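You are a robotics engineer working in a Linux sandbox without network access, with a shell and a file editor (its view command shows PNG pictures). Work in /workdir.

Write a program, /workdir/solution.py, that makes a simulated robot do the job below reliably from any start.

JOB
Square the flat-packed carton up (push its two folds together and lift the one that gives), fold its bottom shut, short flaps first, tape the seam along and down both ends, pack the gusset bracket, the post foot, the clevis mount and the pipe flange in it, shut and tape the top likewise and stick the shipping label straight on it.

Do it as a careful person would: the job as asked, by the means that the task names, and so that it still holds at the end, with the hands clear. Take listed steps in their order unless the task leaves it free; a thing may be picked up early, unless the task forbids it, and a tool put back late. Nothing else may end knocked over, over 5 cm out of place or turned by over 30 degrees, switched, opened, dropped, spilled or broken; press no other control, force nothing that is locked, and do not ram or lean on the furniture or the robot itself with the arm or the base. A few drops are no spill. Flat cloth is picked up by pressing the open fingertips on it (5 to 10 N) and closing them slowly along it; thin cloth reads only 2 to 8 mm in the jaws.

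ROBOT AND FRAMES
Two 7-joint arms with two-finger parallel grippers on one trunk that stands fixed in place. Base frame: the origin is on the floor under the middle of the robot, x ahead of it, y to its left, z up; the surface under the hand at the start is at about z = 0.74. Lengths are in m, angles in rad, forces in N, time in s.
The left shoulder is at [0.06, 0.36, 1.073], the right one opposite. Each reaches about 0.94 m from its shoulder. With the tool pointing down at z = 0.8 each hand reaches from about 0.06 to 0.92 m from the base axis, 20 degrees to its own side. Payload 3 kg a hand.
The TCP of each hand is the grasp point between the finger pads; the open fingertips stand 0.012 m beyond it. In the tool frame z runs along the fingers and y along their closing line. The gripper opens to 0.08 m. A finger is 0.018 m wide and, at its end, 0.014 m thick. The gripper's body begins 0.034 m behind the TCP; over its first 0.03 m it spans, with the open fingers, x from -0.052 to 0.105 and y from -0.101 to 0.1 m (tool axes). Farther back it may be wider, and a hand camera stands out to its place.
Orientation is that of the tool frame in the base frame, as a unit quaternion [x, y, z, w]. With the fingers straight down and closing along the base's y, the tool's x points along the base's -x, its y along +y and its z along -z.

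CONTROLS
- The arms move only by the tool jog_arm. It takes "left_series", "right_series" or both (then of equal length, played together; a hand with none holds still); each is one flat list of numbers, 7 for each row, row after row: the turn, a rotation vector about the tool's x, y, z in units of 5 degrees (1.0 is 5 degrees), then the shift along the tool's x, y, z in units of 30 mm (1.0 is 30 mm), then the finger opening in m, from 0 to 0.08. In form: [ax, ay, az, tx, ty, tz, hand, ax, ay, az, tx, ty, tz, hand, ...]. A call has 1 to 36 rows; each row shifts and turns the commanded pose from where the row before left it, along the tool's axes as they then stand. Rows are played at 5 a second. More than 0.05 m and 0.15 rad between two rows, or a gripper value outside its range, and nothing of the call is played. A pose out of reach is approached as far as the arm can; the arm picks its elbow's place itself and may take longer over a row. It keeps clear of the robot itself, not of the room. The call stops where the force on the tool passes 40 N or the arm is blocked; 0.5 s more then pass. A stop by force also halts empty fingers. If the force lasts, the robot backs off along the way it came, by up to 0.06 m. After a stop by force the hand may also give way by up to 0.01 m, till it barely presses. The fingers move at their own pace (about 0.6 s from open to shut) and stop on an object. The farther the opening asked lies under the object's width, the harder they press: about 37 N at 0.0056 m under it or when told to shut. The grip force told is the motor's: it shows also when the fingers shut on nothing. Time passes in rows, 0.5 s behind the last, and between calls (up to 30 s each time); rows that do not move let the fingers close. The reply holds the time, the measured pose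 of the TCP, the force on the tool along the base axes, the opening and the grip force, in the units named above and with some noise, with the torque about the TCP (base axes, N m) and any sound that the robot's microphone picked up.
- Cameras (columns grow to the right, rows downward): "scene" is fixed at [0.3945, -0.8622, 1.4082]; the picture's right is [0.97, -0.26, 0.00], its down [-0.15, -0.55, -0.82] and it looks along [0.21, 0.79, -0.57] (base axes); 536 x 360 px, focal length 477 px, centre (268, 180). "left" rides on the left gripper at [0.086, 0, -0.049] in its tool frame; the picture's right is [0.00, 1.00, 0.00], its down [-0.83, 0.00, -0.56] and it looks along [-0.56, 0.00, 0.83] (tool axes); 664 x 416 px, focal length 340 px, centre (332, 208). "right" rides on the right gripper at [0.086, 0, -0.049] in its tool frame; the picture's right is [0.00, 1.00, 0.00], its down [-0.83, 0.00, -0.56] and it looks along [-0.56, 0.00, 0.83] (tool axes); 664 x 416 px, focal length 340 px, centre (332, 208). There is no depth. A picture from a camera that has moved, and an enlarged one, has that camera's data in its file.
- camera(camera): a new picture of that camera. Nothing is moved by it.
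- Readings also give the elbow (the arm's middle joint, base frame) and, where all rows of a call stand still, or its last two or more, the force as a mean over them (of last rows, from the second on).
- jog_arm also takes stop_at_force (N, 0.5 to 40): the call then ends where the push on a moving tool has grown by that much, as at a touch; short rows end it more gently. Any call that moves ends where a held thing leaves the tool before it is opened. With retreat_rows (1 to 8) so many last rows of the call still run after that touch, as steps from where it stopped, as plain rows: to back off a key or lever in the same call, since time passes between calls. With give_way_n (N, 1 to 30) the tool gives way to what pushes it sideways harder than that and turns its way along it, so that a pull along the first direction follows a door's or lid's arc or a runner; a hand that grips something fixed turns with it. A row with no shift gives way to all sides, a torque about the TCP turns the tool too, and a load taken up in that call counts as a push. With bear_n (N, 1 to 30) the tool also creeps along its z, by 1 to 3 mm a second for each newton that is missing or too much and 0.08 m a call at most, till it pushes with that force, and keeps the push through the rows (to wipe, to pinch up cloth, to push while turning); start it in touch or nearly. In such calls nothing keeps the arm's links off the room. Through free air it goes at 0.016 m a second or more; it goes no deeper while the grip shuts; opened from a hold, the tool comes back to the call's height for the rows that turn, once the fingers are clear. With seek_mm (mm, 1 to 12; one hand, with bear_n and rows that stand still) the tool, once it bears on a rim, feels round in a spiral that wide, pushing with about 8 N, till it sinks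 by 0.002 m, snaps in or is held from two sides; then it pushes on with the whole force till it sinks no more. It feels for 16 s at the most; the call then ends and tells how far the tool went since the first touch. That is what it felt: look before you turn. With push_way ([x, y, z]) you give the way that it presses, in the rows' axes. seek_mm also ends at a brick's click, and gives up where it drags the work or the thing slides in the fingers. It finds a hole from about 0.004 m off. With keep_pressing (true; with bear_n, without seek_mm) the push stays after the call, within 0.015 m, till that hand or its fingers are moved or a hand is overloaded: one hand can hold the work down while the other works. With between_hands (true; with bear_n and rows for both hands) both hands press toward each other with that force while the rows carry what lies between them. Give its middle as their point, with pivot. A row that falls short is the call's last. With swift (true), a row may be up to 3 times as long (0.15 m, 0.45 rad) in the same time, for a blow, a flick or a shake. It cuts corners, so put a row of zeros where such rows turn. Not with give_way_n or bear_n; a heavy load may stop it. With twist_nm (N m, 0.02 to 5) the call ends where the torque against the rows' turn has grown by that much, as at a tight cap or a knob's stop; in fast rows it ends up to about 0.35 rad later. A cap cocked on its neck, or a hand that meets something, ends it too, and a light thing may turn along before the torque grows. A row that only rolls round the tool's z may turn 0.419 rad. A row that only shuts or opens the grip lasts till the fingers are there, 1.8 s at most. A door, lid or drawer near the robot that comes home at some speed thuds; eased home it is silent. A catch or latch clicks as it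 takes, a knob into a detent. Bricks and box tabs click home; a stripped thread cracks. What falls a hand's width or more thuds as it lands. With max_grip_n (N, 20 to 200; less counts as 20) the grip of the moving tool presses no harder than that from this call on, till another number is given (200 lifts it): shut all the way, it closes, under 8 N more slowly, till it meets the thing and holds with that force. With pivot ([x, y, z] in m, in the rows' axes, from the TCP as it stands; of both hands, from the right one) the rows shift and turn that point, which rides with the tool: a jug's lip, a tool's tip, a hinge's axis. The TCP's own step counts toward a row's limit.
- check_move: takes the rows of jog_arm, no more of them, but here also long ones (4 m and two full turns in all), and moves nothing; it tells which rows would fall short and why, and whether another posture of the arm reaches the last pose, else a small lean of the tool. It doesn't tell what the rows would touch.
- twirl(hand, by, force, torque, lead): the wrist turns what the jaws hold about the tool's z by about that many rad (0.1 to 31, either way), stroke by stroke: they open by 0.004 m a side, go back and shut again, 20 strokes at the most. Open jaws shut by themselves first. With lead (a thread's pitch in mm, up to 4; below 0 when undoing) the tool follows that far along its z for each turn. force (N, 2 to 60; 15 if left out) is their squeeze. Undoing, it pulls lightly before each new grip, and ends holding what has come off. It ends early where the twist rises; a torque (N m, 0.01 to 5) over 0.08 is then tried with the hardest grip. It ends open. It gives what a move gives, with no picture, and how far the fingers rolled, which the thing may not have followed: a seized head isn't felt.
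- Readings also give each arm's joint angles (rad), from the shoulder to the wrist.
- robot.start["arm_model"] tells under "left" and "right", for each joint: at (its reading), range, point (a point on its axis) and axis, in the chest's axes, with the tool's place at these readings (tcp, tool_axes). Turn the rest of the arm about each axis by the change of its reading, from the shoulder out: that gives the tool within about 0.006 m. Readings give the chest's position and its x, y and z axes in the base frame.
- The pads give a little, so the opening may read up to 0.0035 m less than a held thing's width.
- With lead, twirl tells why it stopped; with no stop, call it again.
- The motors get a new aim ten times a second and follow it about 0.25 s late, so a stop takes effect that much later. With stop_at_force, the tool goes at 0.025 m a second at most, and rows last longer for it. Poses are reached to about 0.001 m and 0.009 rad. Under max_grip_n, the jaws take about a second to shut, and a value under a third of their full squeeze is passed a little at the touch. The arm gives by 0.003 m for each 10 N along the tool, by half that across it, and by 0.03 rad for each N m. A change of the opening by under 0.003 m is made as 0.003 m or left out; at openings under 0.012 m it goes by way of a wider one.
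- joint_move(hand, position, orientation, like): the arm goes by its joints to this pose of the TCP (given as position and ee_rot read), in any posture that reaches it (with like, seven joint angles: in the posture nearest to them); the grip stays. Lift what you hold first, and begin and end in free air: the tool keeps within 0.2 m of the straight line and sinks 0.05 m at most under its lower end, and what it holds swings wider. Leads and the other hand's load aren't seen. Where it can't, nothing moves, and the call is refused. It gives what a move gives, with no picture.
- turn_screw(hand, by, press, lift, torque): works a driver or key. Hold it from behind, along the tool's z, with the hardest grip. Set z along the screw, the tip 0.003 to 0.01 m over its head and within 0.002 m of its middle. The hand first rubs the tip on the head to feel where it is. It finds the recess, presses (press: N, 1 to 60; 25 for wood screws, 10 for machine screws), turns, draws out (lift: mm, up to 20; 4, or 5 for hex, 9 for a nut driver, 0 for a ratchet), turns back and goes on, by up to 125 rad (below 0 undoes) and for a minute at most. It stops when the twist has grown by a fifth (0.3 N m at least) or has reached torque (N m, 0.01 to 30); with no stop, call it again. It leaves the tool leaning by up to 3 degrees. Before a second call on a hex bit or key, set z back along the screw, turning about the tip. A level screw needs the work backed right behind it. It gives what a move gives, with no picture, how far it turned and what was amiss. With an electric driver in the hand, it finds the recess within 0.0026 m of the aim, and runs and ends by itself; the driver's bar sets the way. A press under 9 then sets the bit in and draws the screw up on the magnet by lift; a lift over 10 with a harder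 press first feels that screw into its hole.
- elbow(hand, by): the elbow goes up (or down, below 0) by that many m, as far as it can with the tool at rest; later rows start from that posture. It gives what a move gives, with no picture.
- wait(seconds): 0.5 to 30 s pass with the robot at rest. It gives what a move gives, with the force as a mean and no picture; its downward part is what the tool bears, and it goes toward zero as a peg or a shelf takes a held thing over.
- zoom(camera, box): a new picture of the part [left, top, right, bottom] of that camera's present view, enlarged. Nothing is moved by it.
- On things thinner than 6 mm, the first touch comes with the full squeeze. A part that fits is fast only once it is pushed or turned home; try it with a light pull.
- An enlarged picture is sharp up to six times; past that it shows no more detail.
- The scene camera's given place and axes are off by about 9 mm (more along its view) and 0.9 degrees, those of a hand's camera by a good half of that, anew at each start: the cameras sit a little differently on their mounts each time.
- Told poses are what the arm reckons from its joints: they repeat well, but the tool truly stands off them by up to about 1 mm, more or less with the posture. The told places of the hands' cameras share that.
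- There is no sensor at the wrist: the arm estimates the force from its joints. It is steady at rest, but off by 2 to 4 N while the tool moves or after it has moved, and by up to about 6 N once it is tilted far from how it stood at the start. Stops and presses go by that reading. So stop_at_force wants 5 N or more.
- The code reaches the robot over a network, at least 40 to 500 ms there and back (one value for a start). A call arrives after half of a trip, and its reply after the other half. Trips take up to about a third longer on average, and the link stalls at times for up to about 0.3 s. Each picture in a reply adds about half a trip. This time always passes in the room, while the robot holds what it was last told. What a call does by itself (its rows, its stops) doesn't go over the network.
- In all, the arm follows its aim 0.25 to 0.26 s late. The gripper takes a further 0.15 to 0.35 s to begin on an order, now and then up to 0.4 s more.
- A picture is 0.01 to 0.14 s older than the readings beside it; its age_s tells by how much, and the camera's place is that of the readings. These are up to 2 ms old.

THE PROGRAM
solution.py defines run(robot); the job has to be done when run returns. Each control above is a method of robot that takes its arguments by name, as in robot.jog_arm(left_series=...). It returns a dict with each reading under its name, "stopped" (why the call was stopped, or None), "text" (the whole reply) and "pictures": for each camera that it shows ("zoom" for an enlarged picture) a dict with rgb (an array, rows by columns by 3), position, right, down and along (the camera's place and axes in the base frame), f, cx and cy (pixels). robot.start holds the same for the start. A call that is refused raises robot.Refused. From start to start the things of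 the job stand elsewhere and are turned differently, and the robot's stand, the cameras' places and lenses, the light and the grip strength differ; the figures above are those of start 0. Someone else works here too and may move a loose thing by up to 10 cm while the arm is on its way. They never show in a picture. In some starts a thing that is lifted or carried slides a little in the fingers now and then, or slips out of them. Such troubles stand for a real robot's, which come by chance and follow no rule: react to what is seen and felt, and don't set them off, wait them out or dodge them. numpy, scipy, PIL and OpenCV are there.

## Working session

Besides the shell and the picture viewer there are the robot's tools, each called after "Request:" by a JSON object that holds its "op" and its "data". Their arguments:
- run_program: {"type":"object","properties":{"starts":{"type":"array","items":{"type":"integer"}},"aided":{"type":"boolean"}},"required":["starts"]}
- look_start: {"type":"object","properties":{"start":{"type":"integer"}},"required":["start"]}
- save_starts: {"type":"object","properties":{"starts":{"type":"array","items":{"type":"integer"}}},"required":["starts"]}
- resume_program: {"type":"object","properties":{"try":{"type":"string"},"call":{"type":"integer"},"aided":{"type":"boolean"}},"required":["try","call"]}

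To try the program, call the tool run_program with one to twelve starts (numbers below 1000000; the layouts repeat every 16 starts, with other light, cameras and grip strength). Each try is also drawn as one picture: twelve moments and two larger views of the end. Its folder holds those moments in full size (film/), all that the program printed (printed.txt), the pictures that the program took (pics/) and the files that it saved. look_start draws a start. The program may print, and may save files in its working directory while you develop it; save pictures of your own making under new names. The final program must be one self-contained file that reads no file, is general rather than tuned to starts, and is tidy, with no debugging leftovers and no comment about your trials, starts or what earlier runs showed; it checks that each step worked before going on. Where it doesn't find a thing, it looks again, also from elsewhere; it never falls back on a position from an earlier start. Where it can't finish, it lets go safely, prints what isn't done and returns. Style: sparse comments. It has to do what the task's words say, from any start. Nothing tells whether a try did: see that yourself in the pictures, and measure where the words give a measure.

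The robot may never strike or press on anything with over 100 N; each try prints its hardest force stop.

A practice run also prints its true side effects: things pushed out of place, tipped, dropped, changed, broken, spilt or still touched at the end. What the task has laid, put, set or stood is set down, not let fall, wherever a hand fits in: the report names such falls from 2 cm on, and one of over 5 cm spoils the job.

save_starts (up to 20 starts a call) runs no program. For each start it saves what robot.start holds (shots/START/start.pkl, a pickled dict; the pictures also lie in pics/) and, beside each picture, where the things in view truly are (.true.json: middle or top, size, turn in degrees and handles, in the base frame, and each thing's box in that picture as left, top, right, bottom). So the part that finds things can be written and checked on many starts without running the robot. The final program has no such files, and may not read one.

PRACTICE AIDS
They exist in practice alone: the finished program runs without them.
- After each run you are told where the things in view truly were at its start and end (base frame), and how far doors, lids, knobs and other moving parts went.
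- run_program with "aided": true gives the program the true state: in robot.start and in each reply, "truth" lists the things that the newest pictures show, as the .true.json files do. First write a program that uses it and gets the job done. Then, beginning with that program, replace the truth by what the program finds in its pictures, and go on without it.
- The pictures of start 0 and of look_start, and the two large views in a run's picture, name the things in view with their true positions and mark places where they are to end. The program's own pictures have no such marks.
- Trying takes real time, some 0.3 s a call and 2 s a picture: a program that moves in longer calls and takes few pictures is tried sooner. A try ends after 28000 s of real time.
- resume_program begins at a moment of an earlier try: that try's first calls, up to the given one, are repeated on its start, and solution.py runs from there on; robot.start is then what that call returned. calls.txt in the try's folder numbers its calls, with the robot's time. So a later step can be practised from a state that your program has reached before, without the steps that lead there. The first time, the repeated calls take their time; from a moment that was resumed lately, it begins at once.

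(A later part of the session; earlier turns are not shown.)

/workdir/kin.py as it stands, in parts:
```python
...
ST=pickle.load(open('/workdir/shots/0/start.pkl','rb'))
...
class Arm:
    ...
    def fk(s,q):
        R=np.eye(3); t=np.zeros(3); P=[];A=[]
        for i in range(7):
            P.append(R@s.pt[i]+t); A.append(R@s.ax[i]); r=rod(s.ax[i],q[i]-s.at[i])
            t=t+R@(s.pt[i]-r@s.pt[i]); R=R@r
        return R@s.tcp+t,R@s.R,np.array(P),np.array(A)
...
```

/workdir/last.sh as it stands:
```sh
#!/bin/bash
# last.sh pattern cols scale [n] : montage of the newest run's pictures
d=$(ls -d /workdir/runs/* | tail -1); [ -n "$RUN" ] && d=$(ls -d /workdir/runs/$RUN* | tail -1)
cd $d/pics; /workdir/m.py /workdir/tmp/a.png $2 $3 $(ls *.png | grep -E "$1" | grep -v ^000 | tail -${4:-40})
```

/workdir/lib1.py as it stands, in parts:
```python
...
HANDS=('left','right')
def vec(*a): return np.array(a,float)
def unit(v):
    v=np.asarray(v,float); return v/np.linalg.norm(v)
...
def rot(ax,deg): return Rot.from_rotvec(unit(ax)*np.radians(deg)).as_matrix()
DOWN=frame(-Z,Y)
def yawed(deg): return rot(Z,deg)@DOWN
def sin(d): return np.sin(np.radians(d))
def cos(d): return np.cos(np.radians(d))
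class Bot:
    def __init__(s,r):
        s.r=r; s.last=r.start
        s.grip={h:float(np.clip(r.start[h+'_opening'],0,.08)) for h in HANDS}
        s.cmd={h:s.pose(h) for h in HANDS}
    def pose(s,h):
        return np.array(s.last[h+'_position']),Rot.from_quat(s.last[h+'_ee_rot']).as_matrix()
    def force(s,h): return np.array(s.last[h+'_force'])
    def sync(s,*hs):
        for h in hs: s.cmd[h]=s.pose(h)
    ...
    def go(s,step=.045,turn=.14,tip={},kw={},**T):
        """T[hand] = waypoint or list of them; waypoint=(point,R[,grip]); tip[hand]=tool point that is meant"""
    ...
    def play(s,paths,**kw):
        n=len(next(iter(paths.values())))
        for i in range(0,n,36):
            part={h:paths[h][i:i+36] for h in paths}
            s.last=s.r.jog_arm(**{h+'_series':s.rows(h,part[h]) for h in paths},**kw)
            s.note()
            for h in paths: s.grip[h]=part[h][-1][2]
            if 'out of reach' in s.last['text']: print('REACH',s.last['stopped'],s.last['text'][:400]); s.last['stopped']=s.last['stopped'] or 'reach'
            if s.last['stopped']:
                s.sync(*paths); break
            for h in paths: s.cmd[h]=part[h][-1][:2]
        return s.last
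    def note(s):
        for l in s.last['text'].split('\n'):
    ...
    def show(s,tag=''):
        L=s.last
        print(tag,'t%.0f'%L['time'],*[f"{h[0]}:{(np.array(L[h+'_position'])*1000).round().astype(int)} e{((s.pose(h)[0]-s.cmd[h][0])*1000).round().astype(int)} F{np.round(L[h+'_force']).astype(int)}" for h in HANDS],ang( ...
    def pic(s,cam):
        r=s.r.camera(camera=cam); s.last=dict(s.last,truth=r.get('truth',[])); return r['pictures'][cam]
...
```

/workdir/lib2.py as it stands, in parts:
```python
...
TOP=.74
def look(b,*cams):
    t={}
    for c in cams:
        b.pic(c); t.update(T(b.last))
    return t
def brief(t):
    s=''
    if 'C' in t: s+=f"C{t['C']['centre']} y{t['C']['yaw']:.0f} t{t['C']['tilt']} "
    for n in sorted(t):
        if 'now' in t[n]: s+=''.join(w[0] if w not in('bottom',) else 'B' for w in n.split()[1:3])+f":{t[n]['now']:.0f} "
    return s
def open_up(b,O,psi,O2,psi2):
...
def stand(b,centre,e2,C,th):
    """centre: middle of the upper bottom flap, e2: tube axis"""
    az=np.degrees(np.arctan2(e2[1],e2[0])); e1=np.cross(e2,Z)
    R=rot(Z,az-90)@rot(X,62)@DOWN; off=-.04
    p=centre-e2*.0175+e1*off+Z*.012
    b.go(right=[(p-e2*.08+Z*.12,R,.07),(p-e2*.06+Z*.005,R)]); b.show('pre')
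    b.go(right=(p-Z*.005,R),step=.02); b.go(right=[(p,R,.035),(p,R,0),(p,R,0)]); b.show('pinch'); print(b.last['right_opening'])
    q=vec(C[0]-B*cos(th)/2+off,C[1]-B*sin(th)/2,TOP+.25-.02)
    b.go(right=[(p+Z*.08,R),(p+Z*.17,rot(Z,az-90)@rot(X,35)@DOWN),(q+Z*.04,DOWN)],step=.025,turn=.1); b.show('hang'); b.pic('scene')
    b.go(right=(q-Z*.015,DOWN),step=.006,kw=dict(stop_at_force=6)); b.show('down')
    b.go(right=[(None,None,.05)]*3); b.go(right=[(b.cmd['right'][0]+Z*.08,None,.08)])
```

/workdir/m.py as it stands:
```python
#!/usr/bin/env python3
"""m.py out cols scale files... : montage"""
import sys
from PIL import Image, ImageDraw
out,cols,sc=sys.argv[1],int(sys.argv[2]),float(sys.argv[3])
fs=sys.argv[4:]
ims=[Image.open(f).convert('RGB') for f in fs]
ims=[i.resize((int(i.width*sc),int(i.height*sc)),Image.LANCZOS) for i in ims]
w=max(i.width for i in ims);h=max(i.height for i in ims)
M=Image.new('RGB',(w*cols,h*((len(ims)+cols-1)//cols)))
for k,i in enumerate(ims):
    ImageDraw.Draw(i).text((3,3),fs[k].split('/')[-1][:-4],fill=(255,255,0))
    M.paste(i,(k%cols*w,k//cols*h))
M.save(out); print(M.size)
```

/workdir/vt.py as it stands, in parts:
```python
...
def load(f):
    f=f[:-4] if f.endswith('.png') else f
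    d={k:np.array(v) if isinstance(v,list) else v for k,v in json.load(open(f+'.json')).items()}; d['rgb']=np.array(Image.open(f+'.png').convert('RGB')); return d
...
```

```bash
cd /workdir; python - <<'EOF'
s=open('lib2.py').read()
s=s.replace("q=vec(C[0]-B*cos(th)/2+off,C[1]-B*sin(th)/2,TOP+.25-.02)","q=vec(C[0]+B*cos(th)/2+off,C[1]+B*sin(th)/2,TOP+.25-.018)")
s+='''
SIDE={'left':1,'right':-1}
def state(t):
    """centre, heading, corner angle of the standing carton, from truth"""
    f=t['C']; psi=f['yaw']
    th=[t[n]['now'] if 'back' not in n else 180-t[n]['now'] for n in t if n.endswith('wall')][0]
    return vec(*f['centre'][:2],0)+rot(Z,psi)@vec(B*cos(th)/2,B*sin(th)/2+.0018,0),psi,th
def flap_pose(h,C,psi,th,t,hz,r=.058,dx=.02,inward=0,back=0,g=0):
    s=SIDE[h]; M=rot(Z,psi)
    p=C+M@vec(s*(B*cos(th)/2+dx),s*(B*sin(th)/2+.0018+(r+back)*sin(t)-inward),hz+(r+back)*cos(t))
    return p,M@rot(X,-s*t)@DOWN,g
def both(b,K,f=flap_pose,step=.02,turn=.1,tip={},kw={}):
    return b.go(step=step,turn=turn,tip=tip,kw=kw,**{h:[f(h,**k) for k in K] for h in HANDS})
'''
open('lib2.py','w').write(s)
EOF
cat > tmp/e5.py <<'EOF'
def run(robot):
    b=Bot(robot); look(b,'scene')
    open_up(b,(.64,-.07),0,(.425,-.165),50)
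    t=look(b,'scene','right'); print(brief(t))
    f=t['C back bottom flap']; e2=vec(*f['pivot'])-f['centre']; e2[2]=0
    stand(b,vec(*f['centre']),unit(e2),(.6,-.18),38)
    b.go(right=((.55,-.35,1.1),DOWN))
    t=look(b,'scene','right'); print(brief(t)); hz=.917
    for al,spread in ((125,40),(140,40),(150,90)):
        C,psi,th=state(t); print('state',C,psi,th)
        k=dict(C=C,psi=psi,th=th,t=35,hz=hz)
        both(b,[dict(k,inward=.015,back=.07,g=.08),dict(k,inward=.015,g=.08)],step=.03); b.show('at')
        both(b,[dict(k,inward=.005,g=.04),dict(k),dict(k),dict(k)]); b.show('pinch'); print(b.last['left_opening'],b.last['right_opening'])
        C0=vec(.6,-.18,0)
        both(b,[dict(k,C=C0,psi=0,t=40)]+[dict(k,C=C0,psi=0,t=40,th=a) for a in np.linspace(th,al,12)]); b.show(al)
        k.update(C=C0,psi=0,th=al-55,t=40)
        both(b,[dict(k,th=a) for a in np.linspace(al,al-55,8)])
        if spread>40:
            both(b,[dict(k,t=a) for a in np.linspace(40,spread,8)]); b.show('spread'); b.pic('scene')
            both(b,[dict(k,t=a) for a in np.linspace(spread,40,8)])
        both(b,[dict(k,g=.03),dict(k,g=.06,inward=.012),dict(k,g=.08,inward=.02),dict(k,g=.08,inward=.02,back=.08)]); b.show('free')
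        t=look(b,'scene','right'); print(brief(t))
EOF
cat lib1.py lib2.py tmp/e5.py > solution.py
```

```text
(no output)
```

Request:
{"op": "run_program", "data": {"starts": [10], "aided": true}}

```text
start 10: the program ran to its end; ended at 92 s after 45 calls; force stops 0; side effects: none; picture: runs/018_start10/film.png
truly, at the start (base frame, m): flat-packed carton middle [0.64, -0.175, 0.742], turned -90.0 degrees; gusset bracket middle [0.517, 0.029, 0.759], turned -105.0 degrees; flat-packed carton inside top [0.595, -0.175, 0.818], turned -90.0 degrees; post foot middle [0.511, 0.21, 0.759], turned -106.0 degrees; clevis mount middle [0.642, 0.018, 0.759], turned -134.0 degrees; pipe flange middle [0.655, 0.166, 0.758], turned 30.0 degrees; shipping label middle [0.75, 0.06, 0.815], turned -90.0 degrees; flat-packed carton back wall middle [0.64, -0.325, 0.751], turned to 178.0 degrees (shut 90.0, open 0.0); flat-packed carton back bottom flap middle [0.551, -0.325, 0.751], turned to 0.0 degrees (shut 90.0, open 0.0); flat-packed carton back top flap middle [0.729, -0.325, 0.751], turned to 0.0 degrees (shut 90.0, open 0.0); flat-packed carton front bottom flap middle [0.551, -0.175, 0.742], turned to 0.0 degrees (shut 90.0, open 0.0); flat-packed carton left wall middle [0.64, -0.145, 0.748], turned to 2.0 degrees (shut 90.0, open 0.0); flat-packed carton left bottom flap middle [0.555, -0.145, 0.748], turned to 0.0 degrees (shut 90.0, open 0.0); small crate middle [0.71, 0.33, 0.777], turned 1.0 degrees; flat-packed carton front top flap middle [0.729, -0.175, 0.742], turned to 0.0 degrees (shut 90.0, open 0.0); red tape gun middle [0.664, -0.573, 0.769], turned 5.0 degrees
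truly, at the end (base frame, m): flat-packed carton middle [0.604, -0.256, 0.866], turned 2.0 degrees; gusset bracket middle [0.517, 0.029, 0.759], turned -105.0 degrees; flat-packed carton inside top [0.602, -0.179, 0.911], turned 2.0 degrees; post foot middle [0.511, 0.21, 0.759], turned -106.0 degrees; clevis mount middle [0.642, 0.018, 0.759], turned -134.0 degrees; pipe flange middle [0.655, 0.166, 0.758], turned 30.0 degrees; shipping label middle [0.75, 0.06, 0.815], turned -90.0 degrees; flat-packed carton back bottom flap middle [0.594, -0.078, 0.946], turned to -40.6 degrees (shut 90.0, open 0.0); flat-packed carton front bottom flap middle [0.605, -0.281, 0.946], turned to -40.2 degrees (shut 90.0, open 0.0); flat-packed carton back wall middle [0.594, -0.103, 0.866], turned to 88.4 degrees (shut 90.0, open 0.0); flat-packed carton right bottom flap middle [0.706, -0.176, 0.951], turned to -0.0 degrees (shut 90.0, open 0.0); flat-packed carton left bottom flap middle [0.492, -0.183, 0.951], turned to -0.0 degrees (shut 90.0, open 0.0); flat-packed carton right wall middle [0.706, -0.176, 0.866], turned to 91.6 degrees (shut 90.0, open 0.0); flat-packed carton left wall middle [0.492, -0.183, 0.866], turned to 91.6 degrees (shut 90.0, open 0.0); flat-packed carton front top flap middle [0.604, -0.256, 0.778], turned to 0.0 degrees (shut 90.0, open 0.0); flat-packed carton back top flap middle [0.594, -0.103, 0.778], turned to 0.6 degrees (shut 90.0, open 0.0)
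truly, parts that move: flat-packed carton back wall turns from 90 (shut) to 0 (open) degrees: 178 at the start, 45 to 178 on the way, 88.4 at the end; flat-packed carton back bottom flap turns from 90 (shut) to 0 (open) degrees: 0 at the start, -88.7 to 0 on the way, -40.6 at the end; flat-packed carton back top flap turns from 90 (shut) to 0 (open) degrees: 0 at the start, -0.5 to 1.5 on the way, 0.6 at the end; flat-packed carton front bottom flap turns from 90 (shut) to 0 (open) degrees: 0 at the start, -89.8 to 0 on the way, -40.2 at the end; flat-packed carton left wall turns from 90 (shut) to 0 (open) degrees: 2 at the start, 2 to 135 on the way, 91.6 at the end; flat-packed carton left bottom flap turns from 90 (shut) to 0 (open) degrees: 0 at the start, 0 to 0 on the way, -0 at the end; flat-packed carton front top flap turns from 90 (shut) to 0 (open) degrees: 0 at the start, -0.7 to 2.4 on the way, 0 at the end; flat-packed carton left top flap turns from 90 (shut) to 0 (open) degrees: 0 at the start, -1.5 to 0 on the way, -1.2 at the end
0.0 38.6
at t48 l:[ 677 -117  966] e[-1 -1  2] F[-1 -2 -1] r:[ 520 -250  964] e[-1 -1  0] F[-3 -4  2] C[0.541, -0.231, 0.866] y0 t90 bB:-2 bw:141 ft:1 lt:-1 lw:39 rw:39 
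pinch t50 l:[680 -98 966] e[1 3 2] F[3 3 0] r:[ 520 -267  962] e[-1 -3 -2] F[-6 -7  1] C[0.561, -0.249, 0.87] y1 t91 bB:-31 bw:129 fB:-24 lt:-1 lw:51 rw:51 
0.0033 0.0062
125 t53 l:[580 -82 964] e[ 3 -3  3] F[ 12 -12  -1] r:[ 618 -274  958] e[-5  7 -3] F[-14   9   2] C[0.655, -0.237, 0.875] y8 t89 bB:-42 bw:58 fB:-41 lw:122 rw:122 
free t58 l:[ 644  -39 1023] e[-1  0  1] F[ 2  0 -2] r:[ 554 -322 1021] e[-1 -1 -1] F[-2 -2  2] C[0.593, -0.258, 0.866] y8 t90 bB:-20 bw:108 fB:-21 lt:-1 lw:72 rw:72 
C[0.593, -0.258, 0.866] y8 t90 bB:-20 bt:1 bw:108 fB:-21 ft:-1 lB:0 lt:-1 lw:72 rB:-0 rw:72 
state [ 0.60538619 -0.18228976  0.        ] 8.0 72.3
at t61 l:[634 -87 966] e[-1 -1  2] F[0 0 0] r:[ 575 -280  964] e[-1 -1 -1] F[-4 -2  1] C[0.593, -0.258, 0.866] y8 t90 bB:-20 bt:1 bw:108 fB:-21 lw:72 rw:72 
pinch t63 l:[632 -73 966] e[-1 -2  1] F[ 0 -4  0] r:[ 577 -294  964] e[-1  0 -1] F[-2  0  1] C[0.593, -0.26, 0.867] y8 t90 bB:-34 bt:2 bw:108 fB:-35 lw:72 rw:72 
0.0032 0.0031
140 t66 l:[564 -91 963] e[2 2 1] F[6 1 0] r:[ 636 -268  961] e[-2 -1 -1] F[-7 -6  1] C[0.655, -0.233, 0.866] y2 t90 bB:-39 bt:1 bw:45 fB:-39 lw:135 rw:135 
free t71 l:[ 626  -35 1023] e[0 0 1] F[ 1 -1 -1] r:[ 573 -327 1022] e[-1 -2 -1] F[-2 -3  2] C[0.592, -0.257, 0.866] y3 t90 bB:-20 bt:1 bw:99 fB:-21 lw:81 rw:81 
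C[0.592, -0.257, 0.866] y3 t90 bB:-20 bt:1 bw:99 fB:-21 ft:-0 lB:0 lw:81 rB:-0 rw:81 
state [ 0.59935478 -0.1805733   0.        ] 3.0 81.3
at t74 l:[625 -85 966] e[-1  0  2] F[ 0 -1  0] r:[ 572 -278  964] e[-1 -1  0] F[-2 -3  2] C[0.592, -0.257, 0.866] y3 t90 bB:-20 bt:1 bw:99 fB:-21 lw:81 rw:81 
pinch t76 l:[624 -71 966] e[-1 -1  1] F[ 0 -4  0] r:[ 573 -291  964] e[-1  0 -1] F[-1  1  2] C[0.592, -0.257, 0.867] y3 t90 bB:-35 bt:1 bw:99 fB:-35 lw:81 rw:81 
0.0032 0.0031
150 t79 l:[560 -96 964] e[4 7 3] F[ 5 11  0] r:[ 644 -264  963] e[-1 -8  2] F[ -7 -15   7] C[0.661, -0.229, 0.866] y6 t90 bB:-36 bw:45 fB:-37 lw:135 rw:135 
spread t85 l:[613 -46 919] e[ 0 -1  2] F[ 3 -1  0] r:[ 585 -315  917] e[-1 -1  0] F[-5 -4  5] C[0.604, -0.258, 0.866] y2 t90 bB:-89 bw:88 fB:-90 lw:92 rw:92 
free t92 l:[ 613  -35 1024] e[-1  0  1] F[ 1  0 -1] r:[ 586 -327 1022] e[-1 -2 -1] F[-1 -4  0] C[0.604, -0.256, 0.866] y2 t90 bB:-41 bw:88 fB:-40 lw:92 rw:92 
C[0.604, -0.256, 0.866] y2 t90 bB:-41 bt:1 bw:88 fB:-40 ft:0 lB:-0 lw:92 rB:-0 rw:92
```

```bash
cd /workdir
./last.sh 'scene|right' 3 0.8 3
```

```text
(1593, 332)
```

View /workdir/tmp/a.png

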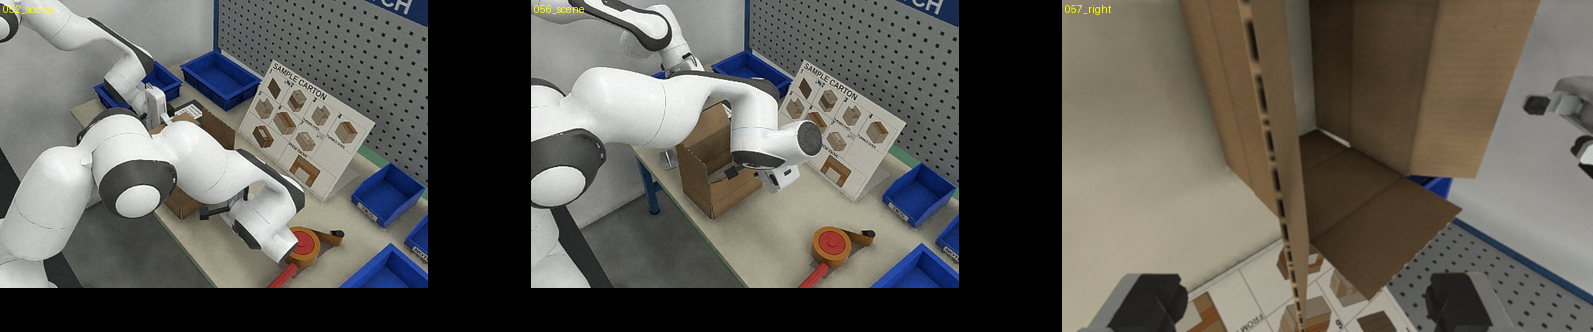

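```bash
cd /workdir; cat >> lib2.py <<'EOF'
def short_pose(h,C,psi,hz,s,z,side=.022):
    k=SIDE[h]; M=rot(Z,psi)
    return C+M@vec(-k*(A/2+.054-s),-k*side,hz-.0035+z+.012),M@yawed(-90*k),.08
def fold_short(b,C,psi,hz,deep=.03):
    k=dict(C=C,psi=psi,hz=hz)
    both(b,[dict(k,s=-.02,z=.11)],short_pose,step=.04,turn=.14); b.show('over')
    both(b,[dict(k,s=s,z=z) for s,z in((-.015,.055),(.02,.05),(.042,.035),(.042,0),(.042,-deep),(.042,-deep),(.042,-deep))],short_pose,step=.012); b.show('short')
    both(b,[dict(k,s=.042,z=.03),dict(k,s=.03,z=.11)],short_pose,step=.02); b.show('up')
def long_pose(h,C,psi,hz,a,r,gap=0,t=45,dx=0,g=.05):
    k=SIDE[h]; M=rot(Z,psi); R=rot(X,-k*t)@yawed(-90*k)
    u=vec(0,-k*sin(a),cos(a)); n=vec(0,k*cos(a),sin(a))
    e=vec(dx,k*(B/2+.0018),hz)+u*r+n*(.0018+gap+.009*abs(R[:,0]@n))
    return C+M@(e-R[:,2]*.012),M@R,g
def fold_long(b,C,psi,hz):
    k=dict(C=C,psi=psi,hz=hz)
    both(b,[dict(k,a=-30,r=.15,t=20),dict(k,a=-45,r=.11,gap=.015),dict(k,a=-45,r=.062,gap=.012)],long_pose,step=.03,turn=.14); b.show('under')
    both(b,[dict(k,a=a,r=.062-max(0,a)/90*.015) for a in range(-40,91,10)]+[dict(k,a=90,r=.047)]*3,long_pose,step=.012); b.show('long')
    both(b,[dict(k,a=a,r=.047) for a in range(80,29,-10)]+[dict(k,a=20,r=.06,gap=.03),dict(k,a=0,r=.12,gap=.06,t=20)],long_pose,step=.02); b.show('off')
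EOF
cat > tmp/e6.py <<'EOF'
def run(robot):
    b=Bot(robot); t=look(b,'scene','right'); C,psi,th=state(t); hz=.917
    b.go(left=((.52,-.03,1.08),yawed(-45)),right=((.72,-.33,1.08),yawed(45)))
    fold_short(b,C,psi,hz)
    t=look(b,'scene','right'); print(brief(t)); C,psi,th=state(t)
    b.go(left=((.52,0,1.08),None),right=((.72,-.35,1.08),None))
    fold_long(b,C,psi,hz)
    t=look(b,'scene','right'); print(brief(t)); C,psi,th=state(t)
    b.go(right=((.6,-.45,1.1),DOWN),left=(C+vec(-.08,.05,1.05),DOWN,.08))
    R=rot(Z,psi)@DOWN; p=C+rot(Z,psi)@vec(-.085,0,hz+.0018+.012)
    b.go(left=[(p+Z*.09,R,.07),(p+Z*.04,R,.07),(p-Z*.002,R,.07)],step=.012); b.show('hold')
    t=look(b,'scene','right','left'); print(brief(t))
EOF
cat lib1.py lib2.py tmp/e6.py > solution.py
```

```text
(no output)
```

Request:
{"op": "resume_program", "data": {"try": "018_start10", "call": 45, "aided": true}}

```text
start 10: the program ran to its end; ended at 122 s after 19 calls; force stops 2, the hardest at 54 N; side effects: ship carton front bottom is still touched; ship carton left bottom is still touched; picture: runs/019_start10/film.png
truly, at the start (base frame, m): flat-packed carton middle [0.64, -0.175, 0.742], turned -90.0 degrees; gusset bracket middle [0.517, 0.029, 0.759], turned -105.0 degrees; flat-packed carton inside top [0.595, -0.175, 0.818], turned -90.0 degrees; post foot middle [0.511, 0.21, 0.759], turned -106.0 degrees; clevis mount middle [0.642, 0.018, 0.759], turned -134.0 degrees; pipe flange middle [0.655, 0.166, 0.758], turned 30.0 degrees; shipping label middle [0.75, 0.06, 0.815], turned -90.0 degrees; flat-packed carton back wall middle [0.64, -0.325, 0.751], turned to 178.0 degrees (shut 90.0, open 0.0); flat-packed carton back bottom flap middle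 [0.551, -0.325, 0.751], turned to 0.0 degrees (shut 90.0, open 0.0); flat-packed carton back top flap middle [0.729, -0.325, 0.751], turned to 0.0 degrees (shut 90.0, open 0.0); flat-packed carton front bottom flap middle [0.551, -0.175, 0.742], turned to 0.0 degrees (shut 90.0, open 0.0); flat-packed carton left wall middle [0.64, -0.145, 0.748], turned to 2.0 degrees (shut 90.0, open 0.0); flat-packed carton left bottom flap middle [0.555, -0.145, 0.748], turned to 0.0 degrees (shut 90.0, open 0.0); small crate middle [0.71, 0.33, 0.777], turned 1.0 degrees; flat-packed carton front top flap middle [0.729, -0.175, 0.742], turned to 0.0 degrees (shut 90.0, open 0.0); red tape gun middle [0.664, -0.573, 0.769], turned 5.0 degrees
truly, at the end (base frame, m): flat-packed carton middle [0.578, -0.199, 0.867], turned 8.0 degrees; gusset bracket middle [0.517, 0.029, 0.759], turned -105.0 degrees; post foot middle [0.511, 0.21, 0.759], turned -106.0 degrees; flat-packed carton left bottom flap middle [0.508, -0.14, 0.942], turned to 41.5 degrees (shut 90.0, open 0.0); flat-packed carton front bottom flap middle [0.583, -0.236, 0.924], turned to -80.0 degrees (shut 90.0, open 0.0); flat-packed carton left wall middle [0.484, -0.136, 0.866], turned to 73.3 degrees (shut 90.0, open 0.0); flat-packed carton right bottom flap middle [0.68, -0.107, 0.949], turned to 23.5 degrees (shut 90.0, open 0.0); flat-packed carton front top flap middle [0.578, -0.199, 0.778], turned to 0.3 degrees (shut 90.0, open 0.0); flat-packed carton left top flap middle [0.484, -0.136, 0.781], turned to -0.2 degrees (shut 90.0, open 0.0); flat-packed carton right wall middle [0.696, -0.109, 0.867], turned to 73.3 degrees (shut 90.0, open 0.0); flat-packed carton right top flap middle [0.695, -0.109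, 0.783], turned to 1.3 degrees (shut 90.0, open 0.0); red tape gun middle [0.664, -0.573, 0.769], turned 5.0 degrees; label feeder middle [0.776, 0.06, 0.777], turned -90.0 degrees
truly, parts that move: flat-packed carton back wall turns from 90 (shut) to 0 (open) degrees: 178 at the start, 45 to 178 on the way, 106.9 at the end; flat-packed carton back bottom flap turns from 90 (shut) to 0 (open) degrees: 0 at the start, -88.7 to 0 on the way, -38.2 at the end; flat-packed carton back top flap turns from 90 (shut) to 0 (open) degrees: 0 at the start, -0.5 to 1.5 on the way, 0.6 at the end; flat-packed carton front bottom flap turns from 90 (shut) to 0 (open) degrees: 0 at the start, -89.8 to 0 on the way, -80 at the end; flat-packed carton left wall turns from 90 (shut) to 0 (open) degrees: 2 at the start, 2 to 135 on the way, 73.3 at the end; flat-packed carton left bottom flap turns from 90 (shut) to 0 (open) degrees: 0 at the start, 0 to 47.6 on the way, 41.5 at the end; flat-packed carton front top flap turns from 90 (shut) to 0 (open) degrees: 0 at the start, -0.7 to 4.8 on the way, 0.3 at the end; flat-packed carton left top flap turns from 90 (shut) to 0 (open) degrees: 0 at the start, -1.5 to 0 on the way, -0.2 at the end
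uld meet the other arm; sh
REACH None time: 102.5
left_position: [0.4307, -0.2077, 0.9795]
left_ee_rot: [0.694, 0.72, 0.0, 0.001]
left_force: [-1.1, -0.7, -0.5]
left_moment: [-0.03, -0.08, -0.04]
left_opening: 0.08
left_finger_force: 0.1
left_joint angles: [0.983, 0.478, 0.01, 1.639, -0.007, 1.023, -0.538]
left_elbow: [0.181, 0.1771, 1.3151]
left hand out of reach, approached as far as the arm can: row 11 (row 11: the arm would meet t
short t102 l:[ 431 -208  980] e[0 0 0] F[-1 -1  0] r:[ 762 -152  979] e[0 0 0] F[ 0 -3  0] C[0.601, -0.256, 0.866] y2 t90 bB:-41 bw:90 fB:-40 lt:-1 lw:90 rw:90 
   > left hand out of reach, approached as far as the arm can: row 3 (row 3: the arm would meet the other arm; shor
REACH None time: 103.8
left_position: [0.4722, -0.2069, 0.9602]
left_ee_rot: [0.694, 0.72, 0.0, 0.001]
left_force: [-4.9, -0.4, 1.0]
left_moment: [-0.23, 0.01, -0.05]
left_opening: 0.0793
left_finger_force: 0.0
left_joint angles: [0.939, 0.572, 0.005, 1.538, -0.003, 1.028, -0.59]
left_elbow: [0.2019, 0.1659, 1.294]
left hand out of reach, approached as far as the arm can: row 3 (row 3: the arm would meet the
up t104 l:[ 472 -207  960] e[0 0 0] F[-5  0  1] r:[ 716 -154  957] e[0 0 0] F[ 3 -1  2] C[0.602, -0.256, 0.866] y3 t90 bB:-41 bw:88 fB:-40 lB:48 lt:-1 lw:92 rB:52 rw:92 
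C[0.602, -0.256, 0.866] y3 t90 bB:-41 bw:88 fB:-40 ft:0 lB:48 lt:-1 lw:92 rB:52 rt:1 rw:92 
under t109 l:[590 -34 953] e[3 0 0] F[0 0 0] r:[ 601 -324  954] e[-1  0  1] F[-2 -2  4] C[0.563, -0.212, 0.866] y-18 t90 bB:-39 bw:110 fB:-64 lB:22 lt:-1 lw:70 rB:24 rw:70 
   > stopped in row 13 (right hand): the force on the tool passed its limit at 43 N (the readings are from after th
long t113 l:[ 599 -123  960] e[0 0 0] F[ 0  2 -2] r:[ 602 -238  978] e[0 0 0] F[-2 -8  7] C[0.555, -0.228, 0.861] y-6 t75 bB:-40 bw:137 fB:-36 ft:5 lB:22 lt:-2 lw:43 rB:39 rt:1 rw:43 
   > stopped in row 4 (right hand): the force on the tool passed its limit at 54 N (the readings are from after the
off t114 l:[ 598 -128  948] e[0 0 0] F[ 3 -1 -2] r:[ 603 -233  968] e[0 0 0] F[ 0 -5  2] C[0.577, -0.254, 0.864] y-4 t78 bB:-42 bw:127 fB:-36 ft:1 lB:21 lw:53 rB:24 rt:1 rw:53 
C[0.579, -0.255, 0.864] y-4 t78 bB:-42 bw:126 fB:-36 ft:1 lB:21 lt:-0 lw:54 rB:24 rt:1 rw:54 
hold t122 l:[ 544 -188  937] e[2 1 8] F[ 3  0 11] r:[ 599 -450 1101] e[-1  0  1] F[-1 -2  2] C[0.578, -0.199, 0.867] y7 t90 bB:-38 bw:107 fB:-80 lB:41 lw:73 rB:24 
C[0.578, -0.199, 0.867] y7 t90 bB:-38 fB:-80 ft:0 lB:42 lt:-0 lw:73 rB:24 rt:1 rw:73
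```

```bash
cd /workdir; python - <<'EOF'
s=open('lib1.py').read()
s=s.replace("print('REACH',s.last['stopped'],s.last['text'][:400]); ","")
s=s.replace("""                s.sync(*paths); break
""","""                s.sync(*paths)
                if 'stop_at_force' not in kw: s.show('ABORT'); raise Abort()
                break
""").replace("class Bot:","class Abort(Exception): pass\nclass Bot:").replace("l[:110]","l[:170]")
s+='''def run(robot):
    try: main(robot)
    except Abort: pass
'''
open('lib1.py','w').write(s)
s=open('lib2.py').read()
a=s.index("def short_pose"); e=s.index("def fold_short")
s=s[:a]+'''def short_pose(h,C,psi,hz,s,z,side=.015,t=12):
    k=SIDE[h]; M=rot(Z,psi); R=rot(X,-k*t)@yawed(90*k)
    return C+M@(vec(-k*(A/2+.054-s),k*side,hz-.0035+z+.002)-R[:,2]*.012),M@R,.08
'''+s[e:]
open('lib2.py','w').write(s)
EOF
cat > tmp/e6.py <<'EOF'
def main(robot):
    b=Bot(robot); t=look(b,'scene','right'); C,psi,th=state(t); hz=.917
    b.go(left=((.5,0,1.08),yawed(45)),right=((.72,-.33,1.08),yawed(-45)))
    k=dict(C=C,psi=psi,hz=hz)
    both(b,[dict(k,s=-.02,z=.11)],short_pose,step=.04,turn=.14); b.show('over')
    both(b,[dict(k,s=s,z=z) for s,z in((-.015,.055),(.02,.05),(.04,.035),(.04,0))],short_pose,step=.012); b.show('short')
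    both(b,[dict(k,s=.035,z=.07)],short_pose,step=.02); b.show('up')
    for s,d,w in((.04,.015,0),(.04,.027,0),(.04,.027,10),(.03,.028,0)):
        both(b,[dict(k,s=s,z=0),dict(k,s=s,z=-d)],short_pose,step=.015); b.show('in')
        if w: robot.wait(seconds=w)
        both(b,[dict(k,s=s,z=.04)],short_pose,step=.02); b.show('up')
    both(b,[dict(k,s=0,z=.11)],short_pose,step=.02)
    b.last=robot.wait(seconds=10);b.show()
    t=look(b,'scene','right'); print(brief(t))
EOF
cat lib1.py lib2.py tmp/e6.py > solution.py
```

```text
(no output)
```

Request:
{"op": "resume_program", "data": {"try": "018_start10", "call": 45, "aided": true}}

```text
start 10: the program ran to its end; ended at 100 s after 4 calls; force stops 0; side effects: none; picture: runs/020_start10/film.png
truly, at the start (base frame, m): flat-packed carton middle [0.64, -0.175, 0.742], turned -90.0 degrees; gusset bracket middle [0.517, 0.029, 0.759], turned -105.0 degrees; flat-packed carton inside top [0.595, -0.175, 0.818], turned -90.0 degrees; post foot middle [0.511, 0.21, 0.759], turned -106.0 degrees; clevis mount middle [0.642, 0.018, 0.759], turned -134.0 degrees; pipe flange middle [0.655, 0.166, 0.758], turned 30.0 degrees; shipping label middle [0.75, 0.06, 0.815], turned -90.0 degrees; flat-packed carton back wall middle [0.64, -0.325, 0.751], turned to 178.0 degrees (shut 90.0, open 0.0); flat-packed carton back bottom flap middle [0.551, -0.325, 0.751], turned to 0.0 degrees (shut 90.0, open 0.0); flat-packed carton back top flap middle [0.729, -0.325, 0.751], turned to 0.0 degrees (shut 90.0, open 0.0); flat-packed carton front bottom flap middle [0.551, -0.175, 0.742], turned to 0.0 degrees (shut 90.0, open 0.0); flat-packed carton left wall middle [0.64, -0.145, 0.748], turned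 to 2.0 degrees (shut 90.0, open 0.0); flat-packed carton left bottom flap middle [0.555, -0.145, 0.748], turned to 0.0 degrees (shut 90.0, open 0.0); small crate middle [0.71, 0.33, 0.777], turned 1.0 degrees; flat-packed carton front top flap middle [0.729, -0.175, 0.742], turned to 0.0 degrees (shut 90.0, open 0.0); red tape gun middle [0.664, -0.573, 0.769], turned 5.0 degrees
truly, at the end (base frame, m): flat-packed carton middle [0.604, -0.256, 0.866], turned 2.0 degrees; gusset bracket middle [0.517, 0.029, 0.759], turned -105.0 degrees; flat-packed carton inside top [0.602, -0.179, 0.911], turned 2.0 degrees; clevis mount middle [0.642, 0.018, 0.759], turned -134.0 degrees; shipping label middle [0.75, 0.06, 0.815], turned -90.0 degrees; flat-packed carton right bottom flap middle [0.706, -0.176, 0.951], turned to -0.0 degrees (shut 90.0, open 0.0); flat-packed carton left bottom flap middle [0.492, -0.183, 0.951], turned to -0.0 degrees (shut 90.0, open 0.0); flat-packed carton right wall middle [0.706, -0.176, 0.866], turned to 91.6 degrees (shut 90.0, open 0.0); flat-packed carton left wall middle [0.492, -0.183, 0.866], turned to 91.6 degrees (shut 90.0, open 0.0); flat-packed carton back bottom flap middle [0.594, -0.078, 0.946], turned to -40.6 degrees (shut 90.0, open 0.0); flat-packed carton front bottom flap middle [0.605, -0.281, 0.946], turned to -40.2 degrees (shut 90.0, open 0.0); flat-packed carton back wall middle [0.594, -0.103, 0.866], turned to 88.4 degrees (shut 90.0, open 0.0); flat-packed carton right top flap middle [0.706, -0.176, 0.782], turned to 0.8 degrees (shut 90.0, open 0.0); flat-packed carton left top flap middle [0.492, -0.183, 0.782], turned to -1.1 degrees (shut 90.0, open 0.0); leaflet middle [0.989, -0.28, 0.873], turned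 -90.0 degrees; flat-packed carton back top flap middle [0.594, -0.103, 0.778], turned to 0.6 degrees (shut 90.0, open 0.0)
truly, parts that move: flat-packed carton back wall turns from 90 (shut) to 0 (open) degrees: 178 at the start, 88.4 to 178 on the way, 88.4 at the end; flat-packed carton back bottom flap turns from 90 (shut) to 0 (open) degrees: 0 at the start, -40.6 to 0 on the way, -40.6 at the end; flat-packed carton back top flap turns from 90 (shut) to 0 (open) degrees: 0 at the start, 0 to 0.6 on the way, 0.6 at the end; flat-packed carton front bottom flap turns from 90 (shut) to 0 (open) degrees: 0 at the start, -40.2 to 0 on the way, -40.2 at the end; flat-packed carton left wall turns from 90 (shut) to 0 (open) degrees: 2 at the start, 2 to 91.6 on the way, 91.6 at the end; flat-packed carton left bottom flap turns from 90 (shut) to 0 (open) degrees: 0 at the start, 0 to 0 on the way, -0 at the end; flat-packed carton front top flap turns from 90 (shut) to 0 (open) degrees: 0 at the start, 0 to 0 on the way, 0 at the end; flat-packed carton right bottom flap turns from 90 (shut) to 0 (open) degrees: -0 at the start, -0 to -0 on the way, -0 at the end
   > left hand out of reach, approached as far as the arm can: row 7 (row 7: the arm would meet the other arm; short by 0.019 m and 0.087 rad)
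ABORT t100 l:[ 428 -150 1040] e[0 0 0] F[ 1 -2 -1] r:[ 779 -190 1037] e[0 0 0] F[-1  0  1] C[0.604, -0.256, 0.866] y2 t90 bB:-41 bw:88 fB:-40 lt:-1 lw:92 rw:92
```

```bash
cd /workdir; cat > tmp/e7.py <<'EOF'
import json
def main(robot):
    b=Bot(robot); out=[]
    def go(**k):
        try: b.go(**k); return True
        except Abort: return False
    b.show=lambda *a:None; b.note=lambda:None
    z=1.02
    cases=[]
    for az in (90,135,180,215,45):
        for tl,yl,tr,yr in ((0,0,0,0),(0,-90,0,90),(0,90,0,-90),(35,0,35,0),(45,-90,45,90)):
            if az in(45,215) and tl==0 and yl!=-90: continue
            cases.append((az,tl,yl,tr,yr))
    for az,tl,yl,tr,yr in cases:
        c=vec(.58,-.12 if az>60 else -.05,z); u=vec(cos(az),sin(az),0); ax=np.cross(Z,u) if az<170 else -X
        if az>=170: ax=-X
        RL=rot(ax,tl)@yawed(yl); RR=rot(ax,-tr)@yawed(yr)
        if not go(left=((.5,.2,z+.03),DOWN),right=((.55,-.36,z+.03),DOWN)): print('home fail')
        if not go(left=((.5,.2,z+.03),RL),right=(c-u*.06,RR)): print('skip',az,tl,yl); continue
        s=c+u*(.22 if az>60 else .15)+Y*.12
        ok=go(left=(s,RL)) and go(left=[(c+u*.2,RL),(c-u*.05,RL)],step=.012)
        L=b.last; m=[l for l in L['text'].split('\n') if 'out of reach' in l or 'stopped' in l]
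        d=b.pose('left')[0]-b.pose('right')[0]
        print(az,tl,yl,tr,yr,d.round(3),[x[x.find('(row'):][:60] for x in m])
        out.append(dict(case=[az,tl,yl,tr,yr],ql=list(L['left_joint angles']),qr=list(L['right_joint angles']),m=m))
        go(left=(b.cmd['left'][0]+u*.05+Y*.1,None))
    json.dump(out,open('guard.json','w'))
EOF
cat lib1.py lib2.py tmp/e7.py > solution.py
```

```text
(no output)
```

Request:
{"op": "run_program", "data": {"starts": [10]}}

```text
start 10: the program ran to its end; ended at 126 s after 60 calls; force stops 2, the hardest at 53 N; side effects: none; picture: runs/021_start10/film.png
truly, at the start (base frame, m): flat-packed carton middle [0.64, -0.175, 0.742], turned -90.0 degrees; gusset bracket middle [0.517, 0.029, 0.759], turned -105.0 degrees; flat-packed carton inside top [0.595, -0.175, 0.818], turned -90.0 degrees; post foot middle [0.511, 0.21, 0.759], turned -106.0 degrees; clevis mount middle [0.642, 0.018, 0.759], turned -134.0 degrees; pipe flange middle [0.655, 0.166, 0.758], turned 30.0 degrees; shipping label middle [0.75, 0.06, 0.815], turned -90.0 degrees; flat-packed carton back wall middle [0.64, -0.325, 0.751], turned to 178.0 degrees (shut 90.0, open 0.0); flat-packed carton back bottom flap middle [0.551, -0.325, 0.751], turned to 0.0 degrees (shut 90.0, open 0.0); flat-packed carton back top flap middle [0.729, -0.325, 0.751], turned to 0.0 degrees (shut 90.0, open 0.0); flat-packed carton front bottom flap middle [0.551, -0.175, 0.742], turned to 0.0 degrees (shut 90.0, open 0.0); flat-packed carton left wall middle [0.64, -0.145, 0.748], turned to 2.0 degrees (shut 90.0, open 0.0); flat-packed carton left bottom flap middle [0.555, -0.145, 0.748], turned to 0.0 degrees (shut 90.0, open 0.0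); small crate middle [0.71, 0.33, 0.777], turned 1.0 degrees; flat-packed carton front top flap middle [0.729, -0.175, 0.742], turned to 0.0 degrees (shut 90.0, open 0.0); red tape gun middle [0.664, -0.573, 0.769], turned 5.0 degrees
truly, at the end (base frame, m): flat-packed carton middle [0.64, -0.175, 0.742], turned -90.0 degrees; gusset bracket middle [0.517, 0.029, 0.759], turned -105.0 degrees; flat-packed carton inside top [0.595, -0.175, 0.818], turned -90.0 degrees; post foot middle [0.511, 0.21, 0.759], turned -106.0 degrees; clevis mount middle [0.642, 0.018, 0.759], turned -134.0 degrees; pipe flange middle [0.655, 0.166, 0.758], turned 30.0 degrees; shipping label middle [0.75, 0.06, 0.815], turned -90.0 degrees; flat-packed carton left bottom flap middle [0.555, -0.145, 0.748], turned to 0.0 degrees (shut 90.0, open 0.0); flat-packed carton front bottom flap middle [0.551, -0.175, 0.742], turned to 0.0 degrees (shut 90.0, open 0.0); flat-packed carton left wall middle [0.64, -0.145, 0.748], turned to 2.0 degrees (shut 90.0, open 0.0); label feeder middle [0.776, 0.06, 0.777], turned -90.0 degrees; flat-packed carton left top flap middle [0.725, -0.145, 0.748], turned to 0.0 degrees (shut 90.0, open 0.0); flat-packed carton front top flap middle [0.729, -0.175, 0.742], turned to 0.0 degrees (shut 90.0, open 0.0); flat-packed carton back bottom flap middle [0.551, -0.325, 0.751], turned to 0.0 degrees (shut 90.0, open 0.0); flat-packed carton back wall middle [0.64, -0.325, 0.751], turned to 178.0 degrees (shut 90.0, open 0.0); small crate middle [0.71, 0.33, 0.777], turned 1.0 degrees
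truly, parts that move: flat-packed carton back wall turns from 90 (shut) to 0 (open) degrees: 178 at the start, 178 to 178 on the way, 178 at the end; flat-packed carton back bottom flap turns from 90 (shut) to 0 (open) degrees: 0 at the start, 0 to 0 on the way, 0 at the end; flat-packed carton back top flap turns from 90 (shut) to 0 (open) degrees: 0 at the start, 0 to 0 on the way, 0 at the end; flat-packed carton front bottom flap turns from 90 (shut) to 0 (open) degrees: 0 at the start, 0 to 0 on the way, 0 at the end; flat-packed carton left wall turns from 90 (shut) to 0 (open) degrees: 2 at the start, 2 to 2 on the way, 2 at the end; flat-packed carton left bottom flap turns from 90 (shut) to 0 (open) degrees: 0 at the start, 0 to 0 on the way, 0 at the end; flat-packed carton front top flap turns from 90 (shut) to 0 (open) degrees: 0 at the start, 0 to 0 on the way, 0 at the end; flat-packed carton left top flap turns from 90 (shut) to 0 (open) degrees: 0 at the start, 0 to 0 on the way, 0 at the end
90 0 0 0 0 [ 0.002  0.193 -0.001] ['e']
home fail
skip 90 0 -90
home fail
90 0 90 0 -90 [0.    0.209 0.002] ['(row 19: the arm would meet the other arm; short by 0.012 m ']
skip 90 35 0
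skip 90 45 -90
135 0 0 0 0 [-0.143  0.353  0.021] ['e']
skip 135 0 -90
135 0 90 0 -90 [-0.165  0.339  0.013] ['(row 2: joint 3, 7 at its end (1 is at the shoulder); short ']
home fail
skip 135 35 0
home fail
skip 135 45 -90
home fail
skip 180 0 0
home fail
skip 180 0 -90
home fail
180 0 90 0 -90 [-0.168  0.28   0.023] ['(row 2: joint 3, 7 at its end (1 is at the shoulder); short ']
home fail
skip 180 35 0
home fail
skip 180 45 -90
home fail
skip 215 0 -90
home fail
skip 215 35 0
home fail
skip 215 45 -90
skip 45 0 -90
45 35 0 35 0 [ 0.042  0.042 -0.002] ['e']
45 45 -90 45 90 [ 0.016  0.01  -0.003] []
```

```bash
cd /workdir; cat > tmp/g.py <<'EOF'
import sys; sys.path.insert(0,'/workdir')
from kin import *
import json
def segs(arm,q):
    x,R,P,A=arm.fk(np.array(q)); fl=x-R[:,2]*.103
    return dict(upper=(P[1],P[3]),fore=(P[3],P[5]),wr=(P[5],P[6]),l7=(P[6],fl),hand=(x-R[:,2]*.07-R[:,1]*.07,x-R[:,2]*.07+R[:,1]*.07),cam=(x-R[:,2]*.06,x-R[:,2]*.06+R[:,0]*.09))
def dist(a,b):
    t=np.linspace(0,1,25)[:,None]; p=a[0]+(a[1]-a[0])*t; q=b[0]+(b[1]-b[0])*t
    return np.linalg.norm(p[:,None]-q[None],axis=2).min()
def report(ql,qr):
    a,b=segs(L,ql),segs(Rr,qr); d=sorted((round(dist(a[i],b[j]),3),i,j) for i in a for j in b)
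    return [(float(x),i,j) for x,i,j in d[:4]]
if __name__=='__main__':
    for c in json.load(open('runs/021_start10/guard.json')):
        print(c['case'],[m[:150] for m in c['m']]); print('   ',np.round(c['ql'],2),np.round(c['qr'],2),report(c['ql'],c['qr']))
    print(L.fk(L.at)[2].round(3),L.fk(L.at)[0])
EOF
ls runs/021_start10; python tmp/g.py
```

```text
calls.txt
film
film.png
guard.json
pics
printed.txt
solution.py
[90, 0, 0, 0, 0] ['stopped in row 22 (right hand): the force on the tool passed its limit at 53 N (the readings are from after the stop) (hand on the other arm); the com']
    [-0.37  0.58  1.13  1.8  -0.52  1.05  0.94] [0.14 0.05 0.14 2.15 0.1  0.92 0.24] [(0.067, 'hand', 'hand'), (0.137, 'cam', 'hand'), (0.137, 'hand', 'cam'), (0.141, 'l7', 'hand')]
[90, 0, 90, 0, -90] ['left hand out of reach, approached as far as the arm can: row 19 (row 19: the arm would meet the other arm; short by 0.012 m and 0.0 rad)']
    [-1.89 -0.34  2.39  1.86  0.32  1.02  1.94] [0.12 0.06 0.18 2.14 0.05 0.93 1.85] [(0.035, 'cam', 'cam'), (0.125, 'cam', 'hand'), (0.125, 'hand', 'cam'), (0.131, 'cam', 'l7')]
[135, 0, 0, 0, 0] ['stopped in row 3 (left hand): the arm was blocked (forearm on something outside); the commanded pose is now the measured one']
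    [-1.86  0.38  2.29  2.42 -0.34  1.01  0.66] [ 0.19  0.19  0.15  1.96 -0.03  0.99  0.36] [(0.257, 'hand', 'hand'), (0.289, 'hand', 'cam'), (0.317, 'cam', 'hand'), (0.317, 'hand', 'l7')]
[135, 0, 90, 0, -90] ['left hand out of reach, approached as far as the arm can: row 2 (row 2: joint 3, 7 at its end (1 is at the shoulder); short by 0.009 m and 0.017 rad)']
    [-2.42  0.29  2.86  2.48 -0.09  0.94  2.07] [ 0.19  0.19  0.15  1.96 -0.03  0.99  1.92] [(0.229, 'cam', 'cam'), (0.267, 'cam', 'hand'), (0.267, 'hand', 'cam'), (0.299, 'cam', 'wr')]
[180, 0, 90, 0, -90] ['left hand out of reach, approached as far as the arm can: row 2 (row 2: joint 3, 7 at its end (1 is at the shoulder); short by 0.032 m and 0.017 rad)']
    [-2.4   0.24  2.86  2.4  -0.07  0.98  2.08] [ 0.24  0.29  0.16  1.83 -0.05  1.03  1.99] [(0.197, 'cam', 'cam'), (0.215, 'cam', 'hand'), (0.216, 'hand', 'cam'), (0.252, 'cam', 'wr')]
[45, 35, 0, 35, 0] ['stopped in row 28 (right hand): the force on the tool passed its limit at 49 N (the readings are from after the stop) (hand on the other arm); the com']
    [-2.01 -0.7   2.25  1.47  1.09  1.68  0.06] [ 0.42 -0.1   0.18  2.49  1.04  0.17 -0.42] [(0.059, 'cam', 'hand'), (0.115, 'cam', 'cam'), (0.115, 'hand', 'hand'), (0.117, 'hand', 'cam')]
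[45, 45, -90, 45, 90] []
    [-0.11  0.64  0.83  1.63  0.33  1.18 -1.06] [ 1.36 -0.09 -0.72  2.41  1.75  0.08 -2.7 ] [(0.093, 'hand', 'hand'), (0.095, 'hand', 'cam'), (0.097, 'cam', 'hand'), (0.103, 'cam', 'cam')]
[[0.06  0.36  1.073]
 [0.06  0.36  1.073]
 [0.091 0.354 1.388]
 [0.168 0.328 1.379]
 [0.501 0.215 1.202]
 [0.501 0.215 1.202]
 [0.584 0.186 1.096]] [0.5838 0.1866 0.9955]
```

```bash
cd /workdir
python - <<'EOF'
import sys; sys.path.insert(0,'/workdir')
from kin import *
x,R,P,A=L.fk(np.array([-1.86,0.38,2.29,2.42,-0.34,1.01,0.66])); print(x.round(2),P.round(2))
import pickle
print(ST['arm_model']['left'].keys(), {k:v for k,v in ST.items() if k not in('pictures','arm_model','text')}.keys())
print(ST['arm_model']['left'])
EOF
python m.py tmp/a.png 3 0.8 runs/021_start10/film/0[3-5]*.png
```

```text
[0.48 0.19 1.04] [[0.06 0.36 1.07]
 [0.06 0.36 1.07]
 [0.03 0.47 1.37]
 [0.1  0.44 1.39]
 [0.41 0.24 1.25]
 [0.41 0.24 1.25]
 [0.48 0.19 1.14]]
dict_keys(['at', 'range', 'point', 'axis', 'slides', 'tcp', 'tool_axes']) dict_keys(['stopped', 'time', 'left_position', 'left_ee_rot', 'left_force', 'left_moment', 'left_opening', 'left_finger_force', 'left_joint angles', 'left_elbow', 'right_position', 'right_ee_rot', 'right_force', 'right_moment', 'right_opening', 'right_finger_force', 'right_joint angles', 'right_elbow', 'chest position', 'chest axes'])
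{'at': [0.20228, 0.09913, 0.11921, 2.15112, -0.01536, 0.89239, 0.33022], 'range': [[-2.86234, 2.86234], [-1.72788, 1.72788], [-2.86234, 2.86234], [0.10472, 3.03687], [-2.86234, 2.86234], [-0.57596, 3.12414], [-3.64774, 2.07694]], 'point': [[0.06, 0.36, 0.0], [0.06, 0.36, 0.0], [0.0906, 0.3537, 0.3145], [0.1685, 0.3277, 0.3063], [0.5006, 0.2151, 0.1295], [0.5006, 0.2151, 0.1295], [0.5839, 0.1865, 0.0225]], 'axis': [[0.0, 0.0, -1.0], [0.201, 0.9796, 0.0], [-0.0969, 0.0199, -0.9951], [0.3155, 0.9488, -0.0118], [-0.7364, 0.2526, 0.6277], [0.3246, 0.9458, 0.0001], [0.0001, -0.0002, 1.0]], 'slides': [False, False, False, False, False, False, False], 'tcp': [0.5838, 0.1866, -0.0775], 'tool_axes': [[-1.0, 0.0004, 0.0001], [0.0004, 1.0, 0.0002], [-0.0001, 0.0002, -1.0]]}
(1536, 320)
```

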